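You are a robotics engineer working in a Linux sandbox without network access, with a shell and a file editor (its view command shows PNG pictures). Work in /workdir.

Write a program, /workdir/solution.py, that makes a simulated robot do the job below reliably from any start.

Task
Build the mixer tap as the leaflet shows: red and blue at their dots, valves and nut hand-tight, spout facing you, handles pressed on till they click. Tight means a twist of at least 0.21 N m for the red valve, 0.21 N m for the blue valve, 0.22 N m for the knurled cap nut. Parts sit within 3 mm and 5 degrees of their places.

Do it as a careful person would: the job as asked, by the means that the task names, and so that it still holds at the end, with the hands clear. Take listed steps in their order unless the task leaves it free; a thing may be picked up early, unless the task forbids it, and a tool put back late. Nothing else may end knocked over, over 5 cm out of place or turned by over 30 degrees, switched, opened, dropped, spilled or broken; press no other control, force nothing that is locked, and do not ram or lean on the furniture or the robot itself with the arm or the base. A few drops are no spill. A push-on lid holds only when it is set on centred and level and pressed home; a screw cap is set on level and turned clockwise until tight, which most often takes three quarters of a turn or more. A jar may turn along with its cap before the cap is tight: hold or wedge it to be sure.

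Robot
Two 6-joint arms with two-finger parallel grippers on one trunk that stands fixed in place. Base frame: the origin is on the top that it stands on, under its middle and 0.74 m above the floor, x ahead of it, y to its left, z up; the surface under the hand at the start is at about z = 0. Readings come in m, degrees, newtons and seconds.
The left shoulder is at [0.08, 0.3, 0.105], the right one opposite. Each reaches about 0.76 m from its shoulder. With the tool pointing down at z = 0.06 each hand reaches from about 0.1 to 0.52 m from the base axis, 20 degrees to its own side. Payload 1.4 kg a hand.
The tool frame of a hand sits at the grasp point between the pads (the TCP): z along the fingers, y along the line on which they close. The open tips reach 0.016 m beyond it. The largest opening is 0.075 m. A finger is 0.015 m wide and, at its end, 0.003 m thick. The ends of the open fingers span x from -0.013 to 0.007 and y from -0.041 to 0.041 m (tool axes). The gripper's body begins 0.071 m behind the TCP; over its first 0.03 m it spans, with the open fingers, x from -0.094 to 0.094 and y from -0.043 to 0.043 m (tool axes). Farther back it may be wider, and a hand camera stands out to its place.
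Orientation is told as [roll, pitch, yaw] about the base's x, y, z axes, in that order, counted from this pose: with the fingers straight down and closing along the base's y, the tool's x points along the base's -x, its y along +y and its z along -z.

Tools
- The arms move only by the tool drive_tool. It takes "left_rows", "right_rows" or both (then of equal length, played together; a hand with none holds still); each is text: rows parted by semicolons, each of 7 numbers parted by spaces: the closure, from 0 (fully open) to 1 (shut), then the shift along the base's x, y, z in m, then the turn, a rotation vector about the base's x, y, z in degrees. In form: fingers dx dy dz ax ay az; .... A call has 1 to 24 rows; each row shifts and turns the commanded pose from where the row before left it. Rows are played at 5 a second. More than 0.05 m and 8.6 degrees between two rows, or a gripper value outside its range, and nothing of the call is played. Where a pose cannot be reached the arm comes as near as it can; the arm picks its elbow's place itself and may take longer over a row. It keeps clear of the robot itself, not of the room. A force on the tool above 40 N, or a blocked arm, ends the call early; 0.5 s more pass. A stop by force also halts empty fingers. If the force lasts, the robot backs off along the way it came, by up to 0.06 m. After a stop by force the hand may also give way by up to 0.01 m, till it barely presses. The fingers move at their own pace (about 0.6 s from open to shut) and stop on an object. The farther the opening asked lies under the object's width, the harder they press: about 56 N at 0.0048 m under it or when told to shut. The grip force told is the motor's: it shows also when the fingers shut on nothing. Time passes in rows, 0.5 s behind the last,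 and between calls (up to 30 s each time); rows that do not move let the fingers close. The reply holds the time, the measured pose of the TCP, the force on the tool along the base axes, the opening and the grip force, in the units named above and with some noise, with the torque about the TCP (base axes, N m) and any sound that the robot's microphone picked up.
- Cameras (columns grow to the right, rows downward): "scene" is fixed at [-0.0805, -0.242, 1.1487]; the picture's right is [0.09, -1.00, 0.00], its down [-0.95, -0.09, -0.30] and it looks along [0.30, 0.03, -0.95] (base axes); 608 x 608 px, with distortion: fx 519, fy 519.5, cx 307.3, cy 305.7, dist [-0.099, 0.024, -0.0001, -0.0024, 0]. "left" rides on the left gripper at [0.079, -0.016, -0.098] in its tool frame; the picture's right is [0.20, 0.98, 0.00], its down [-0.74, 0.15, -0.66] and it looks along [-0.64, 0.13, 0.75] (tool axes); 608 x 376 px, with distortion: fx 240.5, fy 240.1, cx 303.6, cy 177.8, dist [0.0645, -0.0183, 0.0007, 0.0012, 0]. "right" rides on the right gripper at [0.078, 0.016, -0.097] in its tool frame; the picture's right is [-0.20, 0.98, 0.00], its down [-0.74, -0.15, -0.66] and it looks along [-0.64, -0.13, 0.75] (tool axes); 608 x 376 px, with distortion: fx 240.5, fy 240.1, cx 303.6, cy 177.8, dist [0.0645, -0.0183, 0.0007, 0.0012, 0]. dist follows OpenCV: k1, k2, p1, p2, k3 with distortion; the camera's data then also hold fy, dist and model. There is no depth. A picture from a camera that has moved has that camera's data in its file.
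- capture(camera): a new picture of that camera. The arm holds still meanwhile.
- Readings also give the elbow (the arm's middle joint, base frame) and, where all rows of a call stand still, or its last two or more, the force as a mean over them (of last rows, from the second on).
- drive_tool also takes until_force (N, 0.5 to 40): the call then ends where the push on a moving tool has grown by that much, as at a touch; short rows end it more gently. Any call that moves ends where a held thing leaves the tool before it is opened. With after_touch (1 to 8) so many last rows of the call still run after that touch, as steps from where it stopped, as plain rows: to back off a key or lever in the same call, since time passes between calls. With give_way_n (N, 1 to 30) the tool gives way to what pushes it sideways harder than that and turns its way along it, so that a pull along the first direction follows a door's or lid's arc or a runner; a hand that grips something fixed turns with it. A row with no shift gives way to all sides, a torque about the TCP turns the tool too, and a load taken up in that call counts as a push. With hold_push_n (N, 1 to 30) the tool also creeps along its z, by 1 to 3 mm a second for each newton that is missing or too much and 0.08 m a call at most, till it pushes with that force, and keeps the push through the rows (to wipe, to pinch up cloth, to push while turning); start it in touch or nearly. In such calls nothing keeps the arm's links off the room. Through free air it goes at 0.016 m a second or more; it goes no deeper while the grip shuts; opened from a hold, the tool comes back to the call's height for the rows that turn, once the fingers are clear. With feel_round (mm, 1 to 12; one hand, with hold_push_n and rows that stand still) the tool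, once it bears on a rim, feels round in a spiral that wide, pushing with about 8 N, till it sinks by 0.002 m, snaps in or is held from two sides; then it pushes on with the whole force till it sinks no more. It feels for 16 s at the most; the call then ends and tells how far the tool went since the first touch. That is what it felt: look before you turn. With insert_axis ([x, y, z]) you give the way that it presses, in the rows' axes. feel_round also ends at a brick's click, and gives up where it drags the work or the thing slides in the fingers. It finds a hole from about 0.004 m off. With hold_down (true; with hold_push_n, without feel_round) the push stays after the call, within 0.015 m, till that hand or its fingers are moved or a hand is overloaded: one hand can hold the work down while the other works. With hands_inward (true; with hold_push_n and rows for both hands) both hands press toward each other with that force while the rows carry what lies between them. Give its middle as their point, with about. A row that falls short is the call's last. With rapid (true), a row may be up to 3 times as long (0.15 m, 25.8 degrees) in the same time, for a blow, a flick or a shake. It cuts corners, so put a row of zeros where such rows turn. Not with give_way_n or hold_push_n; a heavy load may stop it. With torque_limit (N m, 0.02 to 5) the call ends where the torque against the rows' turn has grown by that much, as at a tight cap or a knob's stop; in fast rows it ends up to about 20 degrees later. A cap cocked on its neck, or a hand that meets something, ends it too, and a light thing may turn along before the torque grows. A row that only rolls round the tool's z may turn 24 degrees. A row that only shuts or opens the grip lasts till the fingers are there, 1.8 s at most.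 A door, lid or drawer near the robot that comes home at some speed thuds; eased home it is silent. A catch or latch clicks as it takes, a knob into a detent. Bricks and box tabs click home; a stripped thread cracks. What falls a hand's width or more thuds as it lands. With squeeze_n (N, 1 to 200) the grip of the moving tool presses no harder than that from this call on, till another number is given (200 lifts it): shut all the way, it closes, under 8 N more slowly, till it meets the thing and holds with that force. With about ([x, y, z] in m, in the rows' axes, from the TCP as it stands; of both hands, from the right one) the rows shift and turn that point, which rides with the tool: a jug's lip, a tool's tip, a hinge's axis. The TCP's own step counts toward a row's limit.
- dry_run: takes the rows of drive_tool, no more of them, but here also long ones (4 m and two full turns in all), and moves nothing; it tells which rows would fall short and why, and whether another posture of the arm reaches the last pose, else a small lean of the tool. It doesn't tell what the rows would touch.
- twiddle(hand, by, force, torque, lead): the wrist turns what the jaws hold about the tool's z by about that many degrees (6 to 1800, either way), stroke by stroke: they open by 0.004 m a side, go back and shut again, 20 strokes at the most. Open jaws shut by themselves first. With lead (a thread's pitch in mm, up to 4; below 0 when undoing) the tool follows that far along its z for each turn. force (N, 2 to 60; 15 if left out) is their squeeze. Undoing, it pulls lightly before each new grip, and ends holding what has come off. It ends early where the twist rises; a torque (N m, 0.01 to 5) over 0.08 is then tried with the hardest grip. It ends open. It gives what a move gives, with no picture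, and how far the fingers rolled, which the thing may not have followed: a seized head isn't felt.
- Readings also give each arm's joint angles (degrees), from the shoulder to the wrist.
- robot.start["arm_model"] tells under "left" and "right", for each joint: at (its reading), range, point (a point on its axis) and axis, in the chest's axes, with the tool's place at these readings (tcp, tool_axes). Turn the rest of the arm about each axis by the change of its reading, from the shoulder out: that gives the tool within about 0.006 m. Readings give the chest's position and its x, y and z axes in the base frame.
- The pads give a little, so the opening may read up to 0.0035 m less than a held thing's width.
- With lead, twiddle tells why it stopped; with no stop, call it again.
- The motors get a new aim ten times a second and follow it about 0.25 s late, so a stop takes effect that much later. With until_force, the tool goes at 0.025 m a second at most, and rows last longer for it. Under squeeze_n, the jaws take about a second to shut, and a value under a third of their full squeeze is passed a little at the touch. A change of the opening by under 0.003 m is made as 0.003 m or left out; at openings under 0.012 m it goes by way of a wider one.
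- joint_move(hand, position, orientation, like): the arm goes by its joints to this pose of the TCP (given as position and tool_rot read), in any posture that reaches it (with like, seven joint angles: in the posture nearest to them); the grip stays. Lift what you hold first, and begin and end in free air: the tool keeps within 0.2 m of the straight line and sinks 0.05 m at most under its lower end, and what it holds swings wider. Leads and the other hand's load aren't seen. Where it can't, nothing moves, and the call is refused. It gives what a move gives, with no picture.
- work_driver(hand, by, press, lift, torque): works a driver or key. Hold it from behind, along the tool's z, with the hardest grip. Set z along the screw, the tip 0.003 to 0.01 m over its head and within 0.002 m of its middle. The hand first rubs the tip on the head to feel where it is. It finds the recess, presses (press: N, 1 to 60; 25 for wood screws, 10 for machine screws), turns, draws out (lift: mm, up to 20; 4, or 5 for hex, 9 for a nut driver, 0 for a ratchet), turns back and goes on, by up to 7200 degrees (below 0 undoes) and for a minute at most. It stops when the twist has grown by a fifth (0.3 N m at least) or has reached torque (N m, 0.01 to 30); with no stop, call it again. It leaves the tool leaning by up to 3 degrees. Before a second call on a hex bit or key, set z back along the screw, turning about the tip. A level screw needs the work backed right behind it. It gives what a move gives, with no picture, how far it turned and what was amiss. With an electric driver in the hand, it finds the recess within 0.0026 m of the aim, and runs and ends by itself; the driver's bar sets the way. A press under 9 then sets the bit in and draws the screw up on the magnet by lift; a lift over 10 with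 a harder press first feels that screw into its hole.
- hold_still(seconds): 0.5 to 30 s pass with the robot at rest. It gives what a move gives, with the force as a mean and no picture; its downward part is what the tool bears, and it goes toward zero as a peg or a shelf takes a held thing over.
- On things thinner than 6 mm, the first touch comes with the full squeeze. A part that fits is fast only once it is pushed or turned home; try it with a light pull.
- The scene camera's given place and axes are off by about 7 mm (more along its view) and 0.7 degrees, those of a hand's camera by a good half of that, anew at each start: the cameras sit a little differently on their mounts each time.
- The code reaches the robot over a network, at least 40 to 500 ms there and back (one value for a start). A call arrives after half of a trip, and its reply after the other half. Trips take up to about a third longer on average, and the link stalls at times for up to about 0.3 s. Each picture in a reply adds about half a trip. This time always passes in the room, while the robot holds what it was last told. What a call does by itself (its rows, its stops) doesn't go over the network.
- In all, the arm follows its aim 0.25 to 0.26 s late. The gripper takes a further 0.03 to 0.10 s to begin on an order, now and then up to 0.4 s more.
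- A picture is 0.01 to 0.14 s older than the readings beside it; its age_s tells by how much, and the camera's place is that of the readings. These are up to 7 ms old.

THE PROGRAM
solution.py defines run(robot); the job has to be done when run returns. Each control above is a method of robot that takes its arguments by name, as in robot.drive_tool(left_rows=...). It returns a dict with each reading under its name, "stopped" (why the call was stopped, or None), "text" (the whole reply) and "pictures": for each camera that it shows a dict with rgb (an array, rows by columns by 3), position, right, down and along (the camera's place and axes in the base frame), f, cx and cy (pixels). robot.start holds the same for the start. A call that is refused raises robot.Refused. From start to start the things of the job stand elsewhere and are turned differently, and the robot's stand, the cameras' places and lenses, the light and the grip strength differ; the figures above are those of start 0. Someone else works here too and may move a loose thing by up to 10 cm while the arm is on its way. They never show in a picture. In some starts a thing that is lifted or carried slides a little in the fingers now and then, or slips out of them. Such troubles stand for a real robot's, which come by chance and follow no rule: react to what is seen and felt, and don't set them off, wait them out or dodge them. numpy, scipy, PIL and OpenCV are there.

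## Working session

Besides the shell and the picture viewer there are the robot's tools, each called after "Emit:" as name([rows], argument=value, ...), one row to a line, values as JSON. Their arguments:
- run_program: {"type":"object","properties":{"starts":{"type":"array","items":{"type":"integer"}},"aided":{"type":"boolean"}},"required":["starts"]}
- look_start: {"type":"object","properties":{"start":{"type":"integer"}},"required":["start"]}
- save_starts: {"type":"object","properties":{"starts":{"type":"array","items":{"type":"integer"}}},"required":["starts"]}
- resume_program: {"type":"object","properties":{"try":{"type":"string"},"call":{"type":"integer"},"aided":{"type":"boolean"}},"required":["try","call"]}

Start 0 reads:
t: 0.0
left_position: [0.3975, 0.2964, 0.1097]
left_tool_rot: [-0.3, 1.3, 0.1]
left_force: [0.3, 0.5, 0.6]
left_moment: [-0.03, 0.03, 0.02]
left_opening: 0.0749
left_gripper_force: 0.1
left_joint angles: [0.4, 25.8, 0.0, 76.6, 78.9, 89.7, 0.5]
left_elbow: [0.1951, 0.299, 0.3429]
right_position: [0.3976, -0.2969, 0.1177]
right_tool_rot: [0.2, 2.0, 0.0]
right_force: [0.4, 0.1, 0.2]
right_moment: [0.0, 0.02, 0.01]
right_opening: 0.0749
right_gripper_force: 0.1
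right_joint angles: [0.4, 26.7, 0.0, 73.6, 81.8, 89.8, 0.3]
right_elbow: [0.1979, -0.2988, 0.341]
chest position: [0.0, -0.0001, 0.105]
chest axes: [[1.0, 0.0, 0.0], [0.0, 1.0, 0.0], [0.0, 0.0, 1.0]]
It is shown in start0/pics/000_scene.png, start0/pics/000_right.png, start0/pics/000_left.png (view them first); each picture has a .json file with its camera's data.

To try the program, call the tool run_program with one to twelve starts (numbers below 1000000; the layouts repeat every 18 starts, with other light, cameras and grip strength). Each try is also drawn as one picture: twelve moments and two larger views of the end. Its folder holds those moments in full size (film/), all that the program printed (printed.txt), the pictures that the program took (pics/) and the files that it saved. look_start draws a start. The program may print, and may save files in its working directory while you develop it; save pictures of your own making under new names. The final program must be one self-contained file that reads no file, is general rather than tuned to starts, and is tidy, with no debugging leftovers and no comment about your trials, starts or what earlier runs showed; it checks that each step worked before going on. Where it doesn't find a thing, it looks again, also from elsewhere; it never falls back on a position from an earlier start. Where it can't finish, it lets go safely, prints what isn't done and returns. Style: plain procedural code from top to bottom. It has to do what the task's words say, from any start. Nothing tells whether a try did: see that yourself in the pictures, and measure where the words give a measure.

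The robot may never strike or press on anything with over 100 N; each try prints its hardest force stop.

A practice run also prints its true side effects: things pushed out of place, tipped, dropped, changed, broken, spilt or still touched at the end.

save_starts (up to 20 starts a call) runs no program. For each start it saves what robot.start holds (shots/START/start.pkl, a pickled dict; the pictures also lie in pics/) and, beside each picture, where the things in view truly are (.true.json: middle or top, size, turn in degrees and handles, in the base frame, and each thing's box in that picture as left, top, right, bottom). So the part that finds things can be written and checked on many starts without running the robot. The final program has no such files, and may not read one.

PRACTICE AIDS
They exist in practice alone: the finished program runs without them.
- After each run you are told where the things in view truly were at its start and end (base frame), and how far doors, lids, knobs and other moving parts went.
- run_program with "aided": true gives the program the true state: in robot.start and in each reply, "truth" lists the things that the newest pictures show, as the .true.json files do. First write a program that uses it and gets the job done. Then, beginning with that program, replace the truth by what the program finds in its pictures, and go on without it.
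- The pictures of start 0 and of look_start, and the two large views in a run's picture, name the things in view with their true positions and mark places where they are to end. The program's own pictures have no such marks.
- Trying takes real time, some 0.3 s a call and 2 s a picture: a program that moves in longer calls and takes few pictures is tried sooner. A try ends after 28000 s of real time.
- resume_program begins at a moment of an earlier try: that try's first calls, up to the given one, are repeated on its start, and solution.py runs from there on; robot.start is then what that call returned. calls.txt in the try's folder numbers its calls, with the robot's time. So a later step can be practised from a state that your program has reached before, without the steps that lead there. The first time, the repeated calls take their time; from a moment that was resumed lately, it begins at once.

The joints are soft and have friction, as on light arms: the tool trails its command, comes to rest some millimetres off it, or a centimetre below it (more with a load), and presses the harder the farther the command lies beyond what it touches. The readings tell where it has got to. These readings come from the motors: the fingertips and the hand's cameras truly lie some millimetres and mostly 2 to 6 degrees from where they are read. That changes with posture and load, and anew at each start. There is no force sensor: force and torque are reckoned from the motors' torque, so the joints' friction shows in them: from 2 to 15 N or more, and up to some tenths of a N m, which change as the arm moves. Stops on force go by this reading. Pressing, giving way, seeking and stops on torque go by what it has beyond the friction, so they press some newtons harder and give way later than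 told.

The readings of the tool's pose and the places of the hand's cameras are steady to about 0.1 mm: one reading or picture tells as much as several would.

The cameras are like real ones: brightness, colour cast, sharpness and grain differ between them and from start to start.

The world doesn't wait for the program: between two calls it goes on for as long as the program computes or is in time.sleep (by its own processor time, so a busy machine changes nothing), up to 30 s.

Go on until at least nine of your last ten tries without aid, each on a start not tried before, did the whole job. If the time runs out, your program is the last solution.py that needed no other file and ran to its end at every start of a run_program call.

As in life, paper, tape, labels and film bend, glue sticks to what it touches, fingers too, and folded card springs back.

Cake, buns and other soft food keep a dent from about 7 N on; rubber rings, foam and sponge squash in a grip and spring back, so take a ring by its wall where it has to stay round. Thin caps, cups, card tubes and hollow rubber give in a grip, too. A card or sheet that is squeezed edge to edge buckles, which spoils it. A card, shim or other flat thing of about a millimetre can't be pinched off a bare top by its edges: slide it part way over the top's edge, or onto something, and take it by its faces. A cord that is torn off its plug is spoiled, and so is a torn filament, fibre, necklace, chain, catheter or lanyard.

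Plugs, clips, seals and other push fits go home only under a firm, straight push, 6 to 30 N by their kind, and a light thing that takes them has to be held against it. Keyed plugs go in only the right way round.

```bash
cd /workdir; ls -laR . | head -50; cat start0/pics/*.json; nproc; free -g; python3 -c "import cv2,scipy,numpy;print(cv2.__version__,scipy.__version__,numpy.__version__)"; pip list 2>/dev/null
```

```text
.:
total 16
drwxr-xr-x  4 agent agent 4096 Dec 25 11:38 .
drwxr-xr-x 22 root  root  4096 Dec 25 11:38 ..
drwxr-xr-x  2 agent agent 4096 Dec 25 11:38 pics
drwxr-xr-x  3 agent agent 4096 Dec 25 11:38 start0

./pics:
total 8
drwxr-xr-x 2 agent agent 4096 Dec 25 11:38 .
drwxr-xr-x 4 agent agent 4096 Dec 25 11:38 ..

./start0:
total 12
drwxr-xr-x 3 agent agent 4096 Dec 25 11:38 .
drwxr-xr-x 4 agent agent 4096 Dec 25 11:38 ..
drwxr-xr-x 2 agent agent 4096 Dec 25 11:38 pics

./start0/pics:
total 1208
drwxr-xr-x 2 agent agent   4096 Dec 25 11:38 .
drwxr-xr-x 3 agent agent   4096 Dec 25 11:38 ..
-rw-r--r-- 1 agent agent    276 Jan  1  1970 000_left.json
-rw-r--r-- 1 agent agent 350283 Jan  1  1970 000_left.png
-rw-r--r-- 1 agent agent    276 Jan  1  1970 000_right.json
-rw-r--r-- 1 agent agent 347071 Jan  1  1970 000_right.png
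-rw-r--r-- 1 agent agent    276 Jan  1  1970 000_scene.json
-rw-r--r-- 1 agent agent 513629 Jan  1  1970 000_scene.png
{"position": [0.3216, 0.2811, 0.2107], "right": [-0.2035, 0.9791, 0.0003], "down": [0.7537, 0.1565, 0.6383], "along": [0.6249, 0.1301, -0.7698], "f": 240.5, "cx": 303.6, "cy": 177.8, "fy": 240.1, "dist": [0.0645, -0.0183, 0.0007, 0.0012, 0], "model": "radial", "age_s": 0.044}{"position": [0.3239, -0.2818, 0.2185], "right": [0.2028, 0.9792, -0.003], "down": [0.7613, -0.1558, 0.6295], "along": [0.6159, -0.1299, -0.777], "f": 240.5, "cx": 303.6, "cy": 177.8, "fy": 240.1, "dist": [0.0645, -0.0183, 0.0007, 0.0012, 0], "model": "radial", "age_s": 0.04}{"position": [-0.0805, -0.242, 1.1487], "right": [0.0948, -0.9955, 0.0], "down": [-0.9486, -0.0903, -0.3034], "along": [0.302, 0.0288, -0.9529], "f": 519.0, "cx": 307.3, "cy": 305.7, "fy": 519.5, "dist": [-0.099, 0.024, -0.0001, -0.0024, 0], "model": "radial", "age_s": 0.052}2
               total        used        free      shared  buff/cache   available
Mem:               3           0           3           0           0           3
Swap:              0           0           0
4.12.0 1.16.1 2.3.5
```

View /workdir/start0/pics/000_scene.png

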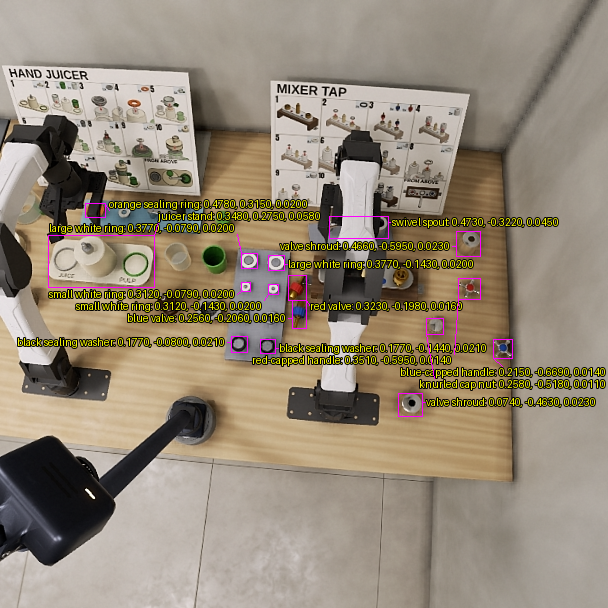

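View /workdir/start0/pics/000_right.png

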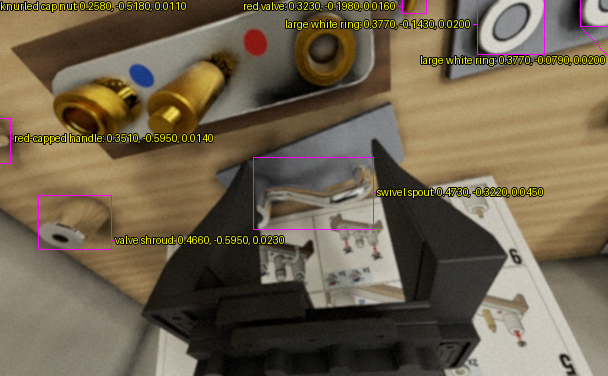

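View /workdir/start0/pics/000_left.png

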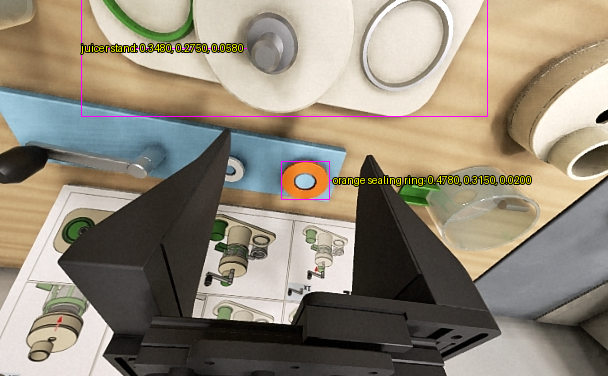

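Emit:
save_starts(starts=[0,1,2,3,4,5,6,7,8,9,10,11,12,13,14,15,16,17])

```text
shots/0: start.pkl, pics/000_scene.true.json, pics/000_right.true.json, pics/000_left.true.json
shots/1: start.pkl, pics/000_scene.true.json, pics/000_right.true.json, pics/000_left.true.json
shots/2: start.pkl, pics/000_scene.true.json, pics/000_right.true.json, pics/000_left.true.json
shots/3: start.pkl, pics/000_scene.true.json, pics/000_right.true.json, pics/000_left.true.json
shots/4: start.pkl, pics/000_scene.true.json, pics/000_right.true.json, pics/000_left.true.json
shots/5: start.pkl, pics/000_scene.true.json, pics/000_right.true.json, pics/000_left.true.json
shots/6: start.pkl, pics/000_scene.true.json, pics/000_right.true.json, pics/000_left.true.json
shots/7: start.pkl, pics/000_scene.true.json, pics/000_right.true.json, pics/000_left.true.json
shots/8: start.pkl, pics/000_scene.true.json, pics/000_right.true.json, pics/000_left.true.json
shots/9: start.pkl, pics/000_scene.true.json, pics/000_right.true.json, pics/000_left.true.json
shots/10: start.pkl, pics/000_scene.true.json, pics/000_right.true.json, pics/000_left.true.json
shots/11: start.pkl, pics/000_scene.true.json, pics/000_right.true.json, pics/000_left.true.json
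shots/12: start.pkl, pics/000_scene.true.json, pics/000_right.true.json, pics/000_left.true.json
shots/13: start.pkl, pics/000_scene.true.json, pics/000_right.true.json, pics/000_left.true.json
shots/14: start.pkl, pics/000_scene.true.json, pics/000_right.true.json, pics/000_left.true.json
shots/15: start.pkl, pics/000_scene.true.json, pics/000_right.true.json, pics/000_left.true.json
shots/16: start.pkl, pics/000_scene.true.json, pics/000_right.true.json, pics/000_left.true.json
shots/17: start.pkl, pics/000_scene.true.json, pics/000_right.true.json, pics/000_left.true.json
```

Emit:
look_start(start=1)

```text
t: 0.0
left_position: [0.3962, 0.2966, 0.1032]
left_tool_rot: [-0.4, 1.6, -0.1]
left_force: [-0.1, -0.8, -0.5]
left_moment: [-0.03, -0.01, -0.02]
left_opening: 0.075
left_gripper_force: 0.1
left_joint angles: [0.4, 25.8, 0.0, 78.2, 77.7, 89.6, 0.3]
left_elbow: [0.195, 0.299, 0.3429]
right_position: [0.3986, -0.2962, 0.1171]
right_tool_rot: [0.3, 1.8, 0.0]
right_force: [0.3, -0.3, 0.2]
right_moment: [0.0, 0.02, 0.0]
right_opening: 0.075
right_gripper_force: 0.0
right_joint angles: [0.4, 26.6, 0.0, 73.8, 81.4, 89.7, 0.4]
right_elbow: [0.1979, -0.299, 0.341]
chest position: [0.0, 0.0001, 0.1051]
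chest axes: [[1.0, 0.0, 0.0], [0.0, 1.0, 0.0], [0.0, 0.0, 1.0]]
pictures: runs/002_start1/pics/000_scene.png, runs/002_start1/pics/000_right.png, runs/002_start1/pics/000_left.png
```

```bash
cd /workdir; ls -R shots/0 runs; cat shots/0/pics/000_scene.true.json; echo; cat shots/0/pics/000_right.true.json; python3 -c "
import pickle
d=pickle.load(open('shots/0/start.pkl','rb'))
for k,v in d.items():
    if k=='pictures':
        for c,p in v.items(): print(c,{a:(b if a!='rgb' else b.shape) for a,b in p.items()})
    else: print(k,v)
"
```

```text
runs:
002_start1

runs/002_start1:
pics

runs/002_start1/pics:
000_left.json
000_left.png
000_right.json
000_right.png
000_scene.json
000_scene.png

shots/0:
pics
start.pkl

shots/0/pics:
000_left.json
000_left.png
000_left.true.json
000_right.json
000_right.png
000_right.true.json
000_scene.json
000_scene.png
000_scene.true.json
{"time_s": 0.0, "things": [{"name": "black sealing washer", "centre": [0.177, -0.08, 0.021], "size": [0.034, 0.034, 0.005], "yaw": -90.0, "tilt": 0, "foot_top_z": [0.018, 0.023], "box": [231, 336, 247, 352]}, {"name": "valve shroud", "centre": [0.466, -0.595, 0.023], "size": [0.046, 0.046, 0.046], "yaw": -164.0, "tilt": 0, "foot_top_z": [0.0, 0.047], "box": [456, 231, 480, 256]}, {"name": "small white ring", "centre": [0.312, -0.079, 0.02], "size": [0.022, 0.022, 0.004], "yaw": -90.0, "tilt": 0, "foot_top_z": [0.018, 0.022], "box": [241, 282, 250, 291]}, {"name": "large white ring", "centre": [0.377, -0.079, 0.02], "size": [0.038, 0.036, 0.004], "yaw": -90.0, "tilt": 0, "foot_top_z": [0.018, 0.022], "box": [241, 253, 257, 268]}, {"name": "black sealing washer", "centre": [0.177, -0.144, 0.021], "size": [0.034, 0.034, 0.005], "yaw": -90.0, "tilt": 0, "foot_top_z": [0.018, 0.023], "box": [260, 339, 275,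 353]}, {"name": "valve shroud", "centre": [0.074, -0.463, 0.023], "size": [0.046, 0.046, 0.046], "yaw": -50.0, "tilt": 0, "foot_top_z": [0.0, 0.047], "box": [398, 393, 422, 416]}, {"name": "small white ring", "centre": [0.312, -0.143, 0.02], "size": [0.022, 0.022, 0.004], "yaw": -90.0, "tilt": 0, "foot_top_z": [0.018, 0.022], "box": [268, 284, 278, 294]}, {"name": "large white ring", "centre": [0.377, -0.143, 0.02], "size": [0.038, 0.036, 0.004], "yaw": -90.0, "tilt": 0, "foot_top_z": [0.018, 0.022], "box": [268, 255, 284, 270]}, {"name": "swivel spout", "centre": [0.473, -0.322, 0.045], "size": [0.036, 0.145, 0.073], "yaw": -170.0, "tilt": 2, "foot_top_z": [0.007, 0.083], "box": [329, 216, 388, 238]}, {"name": "red valve", "centre": [0.323, -0.198, 0.016], "size": [0.031, 0.031, 0.062], "yaw": 157.0, "tilt": 90, "foot_top_z": [0.0, 0.031], "box": [288, 275, 306, 300]}, {"name": "red-capped handle", "centre": [0.351, -0.595, 0.014], "size": [0.05, 0.05, 0.028], "yaw": -111.0, "tilt": 0, "foot_top_z": [0.0, 0.028], "box": [458, 278, 480, 299]}, {"name": "blue valve", "centre": [0.256, -0.206, 0.016], "size": [0.031, 0.031, 0.062], "yaw": -8.0, "tilt": 90, "foot_top_z": [0.0, 0.031], "box": [292, 300, 306, 328]}, {"name": "blue-capped handle", "centre": [0.215, -0.669, 0.014], "size": [0.05, 0.05, 0.028], "yaw": 140.0, "tilt": 0, "foot_top_z": [0.0, 0.028], "box": [493, 339, 512, 358]}, {"name": "knurled cap nut", "centre": [0.258, -0.518, 0.011], "size": [0.036, 0.036, 0.022], "yaw": 77.0, "tilt": 0, "foot_top_z": [0.0, 0.022], "box": [426, 318, 443, 334]}, {"name": "juicer stand", "centre": [0.348, 0.275, 0.058], "size": [0.25, 0.104, 0.116], "yaw": -90.0, "tilt": 0, "foot_top_z": [0.0, 0.116], "box": [48, 235, 154, 287]}, {"name": "orange sealing ring", "centre": [0.478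, 0.315, 0.02], "size": [0.048, 0.046, 0.004], "yaw": -90.0, "tilt": 0, "foot_top_z": [0.018, 0.022], "box": [85, 203, 105, 217]}]}
{"time_s": 0.0, "things": [{"name": "black sealing washer", "centre": [0.177, -0.08, 0.021], "size": [0.034, 0.034, 0.005], "yaw": -90.0, "tilt": 0, "foot_top_z": [0.018, 0.023]}, {"name": "valve shroud", "centre": [0.466, -0.595, 0.023], "size": [0.046, 0.046, 0.046], "yaw": -164.0, "tilt": 0, "foot_top_z": [0.0, 0.047], "box": [38, 195, 111, 249]}, {"name": "small white ring", "centre": [0.312, -0.079, 0.02], "size": [0.022, 0.022, 0.004], "yaw": -90.0, "tilt": 0, "foot_top_z": [0.018, 0.022]}, {"name": "large white ring", "centre": [0.377, -0.079, 0.02], "size": [0.038, 0.036, 0.004], "yaw": -90.0, "tilt": 0, "foot_top_z": [0.018, 0.022], "box": [580, -26, 633, 26]}, {"name": "black sealing washer", "centre": [0.177, -0.144, 0.021], "size": [0.034, 0.034, 0.005], "yaw": -90.0, "tilt": 0, "foot_top_z": [0.018, 0.023]}, {"name": "valve shroud", "centre": [0.074, -0.463, 0.023], "size": [0.046, 0.046, 0.046], "yaw": -50.0, "tilt": 0, "foot_top_z": [0.0, 0.047]}, {"name": "small white ring", "centre": [0.312, -0.143, 0.02], "size": [0.022, 0.022, 0.004], "yaw": -90.0, "tilt": 0, "foot_top_z": [0.018, 0.022]}, {"name": "large white ring", "centre": [0.377, -0.143, 0.02], "size": [0.038, 0.036, 0.004], "yaw": -90.0, "tilt": 0, "foot_top_z": [0.018, 0.022], "box": [477, -12, 544, 54]}, {"name": "swivel spout", "centre": [0.473, -0.322, 0.045], "size": [0.036, 0.145, 0.073], "yaw": -170.0, "tilt": 2, "foot_top_z": [0.007, 0.083], "box": [253, 157, 373, 229]}, {"name": "red valve", "centre": [0.323, -0.198, 0.016], "size": [0.031, 0.031, 0.062], "yaw": 157.0, "tilt": 90, "foot_top_z": [0.0, 0.031], "box": [402, -23, 426, 13]}, {"name": "red-capped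 handle", "centre": [0.351, -0.595, 0.014], "size": [0.05, 0.05, 0.028], "yaw": -111.0, "tilt": 0, "foot_top_z": [0.0, 0.028], "box": [-23, 118, 10, 163]}, {"name": "blue valve", "centre": [0.256, -0.206, 0.016], "size": [0.031, 0.031, 0.062], "yaw": -8.0, "tilt": 90, "foot_top_z": [0.0, 0.031]}, {"name": "blue-capped handle", "centre": [0.215, -0.669, 0.014], "size": [0.05, 0.05, 0.028], "yaw": 140.0, "tilt": 0, "foot_top_z": [0.0, 0.028]}, {"name": "knurled cap nut", "centre": [0.258, -0.518, 0.011], "size": [0.036, 0.036, 0.022], "yaw": 77.0, "tilt": 0, "foot_top_z": [0.0, 0.022], "box": [-22, -11, -17, 13]}, {"name": "juicer stand", "centre": [0.348, 0.275, 0.058], "size": [0.25, 0.104, 0.116], "yaw": -90.0, "tilt": 0, "foot_top_z": [0.0, 0.116]}, {"name": "orange sealing ring", "centre": [0.478, 0.315, 0.02], "size": [0.048, 0.046, 0.004], "yaw": -90.0, "tilt": 0, "foot_top_z": [0.018, 0.022]}]}stopped None
text t: 0.0
left_position: [0.3975, 0.2964, 0.1097]
left_tool_rot: [-0.3, 1.3, 0.1]
left_force: [0.3, 0.5, 0.6]
left_moment: [-0.03, 0.03, 0.02]
left_opening: 0.0749
left_gripper_force: 0.1
left_joint angles: [0.4, 25.8, 0.0, 76.6, 78.9, 89.7, 0.5]
left_elbow: [0.1951, 0.299, 0.3429]
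right_position: [0.3976, -0.2969, 0.1177]
right_tool_rot: [0.2, 2.0, 0.0]
right_force: [0.4, 0.1, 0.2]
right_moment: [0.0, 0.02, 0.01]
right_opening: 0.0749
right_gripper_force: 0.1
right_joint angles: [0.4, 26.7, 0.0, 73.6, 81.8, 89.8, 0.3]
right_elbow: [0.1979, -0.2988, 0.341]
chest position: [0.0, -0.0001, 0.105]
chest axes: [[1.0, 0.0, 0.0], [0.0, 1.0, 0.0], [0.0, 0.0, 1.0]]
t 0.0
left_position [0.3975, 0.2964, 0.1097]
left_tool_rot [-0.3, 1.3, 0.1]
left_force [0.3, 0.5, 0.6]
left_moment [-0.03, 0.03, 0.02]
left_opening 0.0749
left_gripper_force 0.1
left_joint angles [0.4, 25.8, 0.0, 76.6, 78.9, 89.7, 0.5]
left_elbow [0.1951, 0.299, 0.3429]
right_position [0.3976, -0.2969, 0.1177]
right_tool_rot [0.2, 2.0, 0.0]
right_force [0.4, 0.1, 0.2]
right_moment [0.0, 0.02, 0.01]
right_opening 0.0749
right_gripper_force 0.1
right_joint angles [0.4, 26.7, 0.0, 73.6, 81.8, 89.8, 0.3]
right_elbow [0.1979, -0.2988, 0.341]
chest position [0.0, -0.0001, 0.105]
chest axes [[1.0, 0.0, 0.0], [0.0, 1.0, 0.0], [0.0, 0.0, 1.0]]
scene {'position': array([-0.0805, -0.242 ,  1.1487]), 'right': array([ 0.0948, -0.9955,  0.    ]), 'down': array([-0.9486, -0.0903, -0.3034]), 'along': array([ 0.302 ,  0.0288, -0.9529]), 'f': 519.0, 'cx': 307.3, 'cy': 305.7, 'fy': 519.5, 'dist': array([-0.099 ,  0.024 , -0.0001, -0.0024,  0.    ]), 'model': 'radial', 'age_s': 0.052, 'rgb': (608, 608, 3)}
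right {'position': array([ 0.3239, -0.2818,  0.2185]), 'right': array([ 0.2028,  0.9792, -0.003 ]), 'down': array([ 0.7613, -0.1558,  0.6295]), 'along': array([ 0.6159, -0.1299, -0.777 ]), 'f': 240.5, 'cx': 303.6, 'cy': 177.8, 'fy': 240.1, 'dist': array([ 0.0645, -0.0183,  0.0007,  0.0012,  0.    ]), 'model': 'radial', 'age_s': 0.04, 'rgb': (376, 608, 3)}
left {'position': array([0.3216, 0.2811, 0.2107]), 'right': array([-2.035e-01,  9.791e-01,  3.000e-04]), 'down': array([0.7537, 0.1565, 0.6383]), 'along': array([ 0.6249,  0.1301, -0.7698]), 'f': 240.5, 'cx': 303.6, 'cy': 177.8, 'fy': 240.1, 'dist': array([ 0.0645, -0.0183,  0.0007,  0.0012,  0.    ]), 'model': 'radial', 'age_s': 0.044, 'rgb': (376, 608, 3)}
arm_model {'left': {'at': [0.39, 25.81, 0.0, 76.58, 78.95, 89.7, 0.45], 'range': [[-148.0, 173.0], [-88.0, 118.0], [0.0, 0.0], [2.0, 175.0], [-88.0, 88.0], [2.0, 178.0], [-118.0, 118.0]], 'point': [[0.06, 0.3, -0.0409], [0.08, 0.2998, 0.0], [0.08, 0.2998, 0.0], [0.1949, 0.2991, 0.2377], [0.4471, 0.2974, 0.2437], [0.4849, 0.2971, 0.1688], [0.4446, 0.2972, 0.1345]], 'axis': [[0.0, 0.0, -1.0], [0.0068, 1.0, 0.0], [0.0, 0.0, 0.0], [0.0068, 1.0, 0.0], [0.0068, 1.0, 0.0], [0.9997, -0.0068, -0.0234], [0.0234, 0.005, 0.9997]], 'slides': [False, False, False, False, False, False, False], 'tcp': [0.3975, 0.2965, 0.0045], 'tool_axes': [[-0.9997, -0.0012, 0.0234], [-0.0013, 1.0, -0.005], [-0.0234, -0.005, -0.9997]]}, 'right': {'at': [0.37, 26.66, 0.0, 73.59, 81.76, 89.76, 0.33], 'range': [[-148.0, 173.0], [-88.0, 118.0], [0.0, 0.0], [2.0, 175.0], [-88.0, 88.0], [2.0, 178.0], [-118.0, 118.0]], 'point': [[0.06, -0.3, -0.0409], [0.08, -0.2998, 0.0], [0.08, -0.2998, 0.0], [0.1985, -0.2991, 0.236], [0.4502, -0.2974, 0.2514], [0.4871, -0.2972, 0.176], [0.4464, -0.2973, 0.1422]], 'axis':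 [[0.0, 0.0, 1.0], [-0.0065, 1.0, 0.0], [0.0, 0.0, 0.0], [-0.0065, 1.0, 0.0], [-0.0065, 1.0, 0.0], [-0.9994, -0.0065, 0.0352], [-0.0352, 0.0039, -0.9994]], 'slides': [False, False, False, False, False, False, False], 'tcp': [0.3978, -0.2969, 0.0128], 'tool_axes': [[-0.9994, -0.0007, 0.0352], [-0.0006, 1.0, 0.004], [-0.0352, 0.0039, -0.9994]]}}
```

View /workdir/runs/002_start1/pics/000_scene.png

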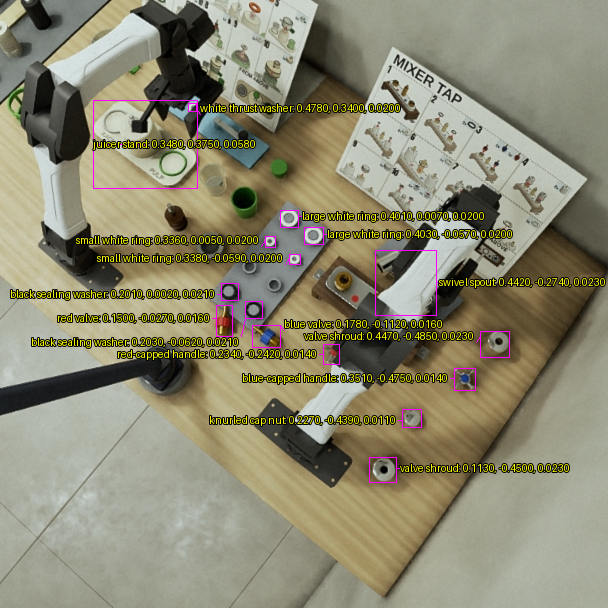

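```bash
cd /workdir; mkdir -p v; python3 -c "
import pickle,numpy as np,cv2
for g in range(3):
    ims=[]
    for s in range(g*6,g*6+6):
        d=pickle.load(open(f'shots/{s}/start.pkl','rb'))
        p=d['pictures']['scene']; im=p['rgb'].copy()
        print(s,p['position'],p['along'],p['f'],im.shape, d['pictures']['right']['f'],d['pictures']['right']['rgb'].shape,d['right_position'],d['left_position'])
        im=cv2.resize(im,(608,608))
        cv2.putText(im,str(s),(10,30),0,1,(255,0,0),2)
        ims.append(im)
    cv2.imwrite(f'v/sc{g}.png',np.vstack([np.hstack(ims[:3]),np.hstack(ims[3:])])[:,:,::-1])
"
```

```text
0 [-0.0805 -0.242   1.1487] [ 0.302   0.0288 -0.9529] 519.0 (608, 608, 3) 240.5 (376, 608, 3) [0.3976, -0.2969, 0.1177] [0.3975, 0.2964, 0.1097]
1 [ 0.0478 -0.3183  1.1327] [ 0.2013  0.1547 -0.9672] 574.9 (608, 608, 3) 240.5 (376, 608, 3) [0.3986, -0.2962, 0.1171] [0.3962, 0.2966, 0.1032]
2 [ 0.0864 -0.2871  1.1214] [ 0.1964  0.0982 -0.9756] 604.0 (608, 608, 3) 240.5 (376, 608, 3) [0.3981, -0.2966, 0.1186] [0.3987, 0.2966, 0.1107]
3 [-0.215   0.5454  0.6969] [ 0.5811 -0.6123 -0.5361] 648.9 (608, 608, 3) 240.5 (376, 608, 3) [0.3973, -0.2969, 0.1184] [0.3978, 0.2967, 0.1098]
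4 [0.0771 0.0755 1.0279] [ 0.2325 -0.095  -0.9679] 595.2 (608, 608, 3) 240.5 (376, 608, 3) [0.3971, -0.2969, 0.1187] [0.3977, 0.2963, 0.11]
5 [ 0.0744 -0.2777  1.1158] [ 0.2126  0.0713 -0.9745] 539.1 (608, 608, 3) 240.5 (376, 608, 3) [0.3973, -0.2965, 0.1196] [0.3986, 0.2967, 0.113]
6 [-0.0578 -0.2914  1.4297] [ 0.2452  0.1091 -0.9633] 725.4 (608, 608, 3) 240.5 (376, 608, 3) [0.3974, -0.2971, 0.1184] [0.3974, 0.2962, 0.1104]
7 [ 0.0736 -0.1264  1.1484] [ 0.2117  0.0225 -0.9771] 613.5 (608, 608, 3) 240.5 (376, 608, 3) [0.3966, -0.2967, 0.1189] [0.3974, 0.2964, 0.1103]
8 [-0.1886  0.3612  0.8154] [ 0.5425 -0.4708 -0.6957] 712.6 (608, 608, 3) 240.5 (376, 608, 3) [0.3943, -0.2971, 0.1208] [0.3984, 0.2963, 0.1141]
9 [-0.2137  0.5333  0.6943] [ 0.5627 -0.6002 -0.5685] 625.2 (608, 608, 3) 240.5 (376, 608, 3) [0.3975, -0.2965, 0.1178] [0.3974, 0.2967, 0.1097]
10 [-0.3344  0.5148  0.5985] [ 0.7083 -0.5649 -0.4232] 641.2 (608, 608, 3) 240.5 (376, 608, 3) [0.3972, -0.2966, 0.1183] [0.3968, 0.2964, 0.1102]
11 [0.0625 0.0762 1.0205] [ 0.2389 -0.0797 -0.9678] 578.8 (608, 608, 3) 240.5 (376, 608, 3) [0.3952, -0.2971, 0.1198] [0.3966, 0.2964, 0.1114]
12 [-0.3519  0.492   0.5593] [ 0.7285 -0.543  -0.4176] 629.0 (608, 608, 3) 240.5 (376, 608, 3) [0.399, -0.2964, 0.117] [0.3974, 0.2965, 0.1091]
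13 [ 0.0285 -0.2498  1.1203] [ 0.2663  0.0426 -0.963 ] 502.0 (608, 608, 3) 240.5 (376, 608, 3) [0.397, -0.2965, 0.1187] [0.3976, 0.2971, 0.1104]
14 [-0.1673  0.4538  0.7612] [ 0.5078 -0.607  -0.6113] 725.4 (608, 608, 3) 240.5 (376, 608, 3) [0.3966, -0.2968, 0.1196] [0.3977, 0.2965, 0.1114]
15 [ 0.0427 -0.1899  1.153 ] [ 0.1895  0.011  -0.9818] 522.4 (608, 608, 3) 240.5 (376, 608, 3) [0.3969, -0.2966, 0.1185] [0.3974, 0.2964, 0.1097]
16 [0.0906 0.0053 1.1023] [ 0.189  -0.0107 -0.9819] 673.2 (608, 608, 3) 240.5 (376, 608, 3) [0.397, -0.2967, 0.1187] [0.3974, 0.297, 0.1102]
17 [-0.1981  0.4779  0.7998] [ 0.4771 -0.6377 -0.6047] 725.4 (608, 608, 3) 240.5 (376, 608, 3) [0.3979, -0.2967, 0.1187] [0.3972, 0.297, 0.1106]
```

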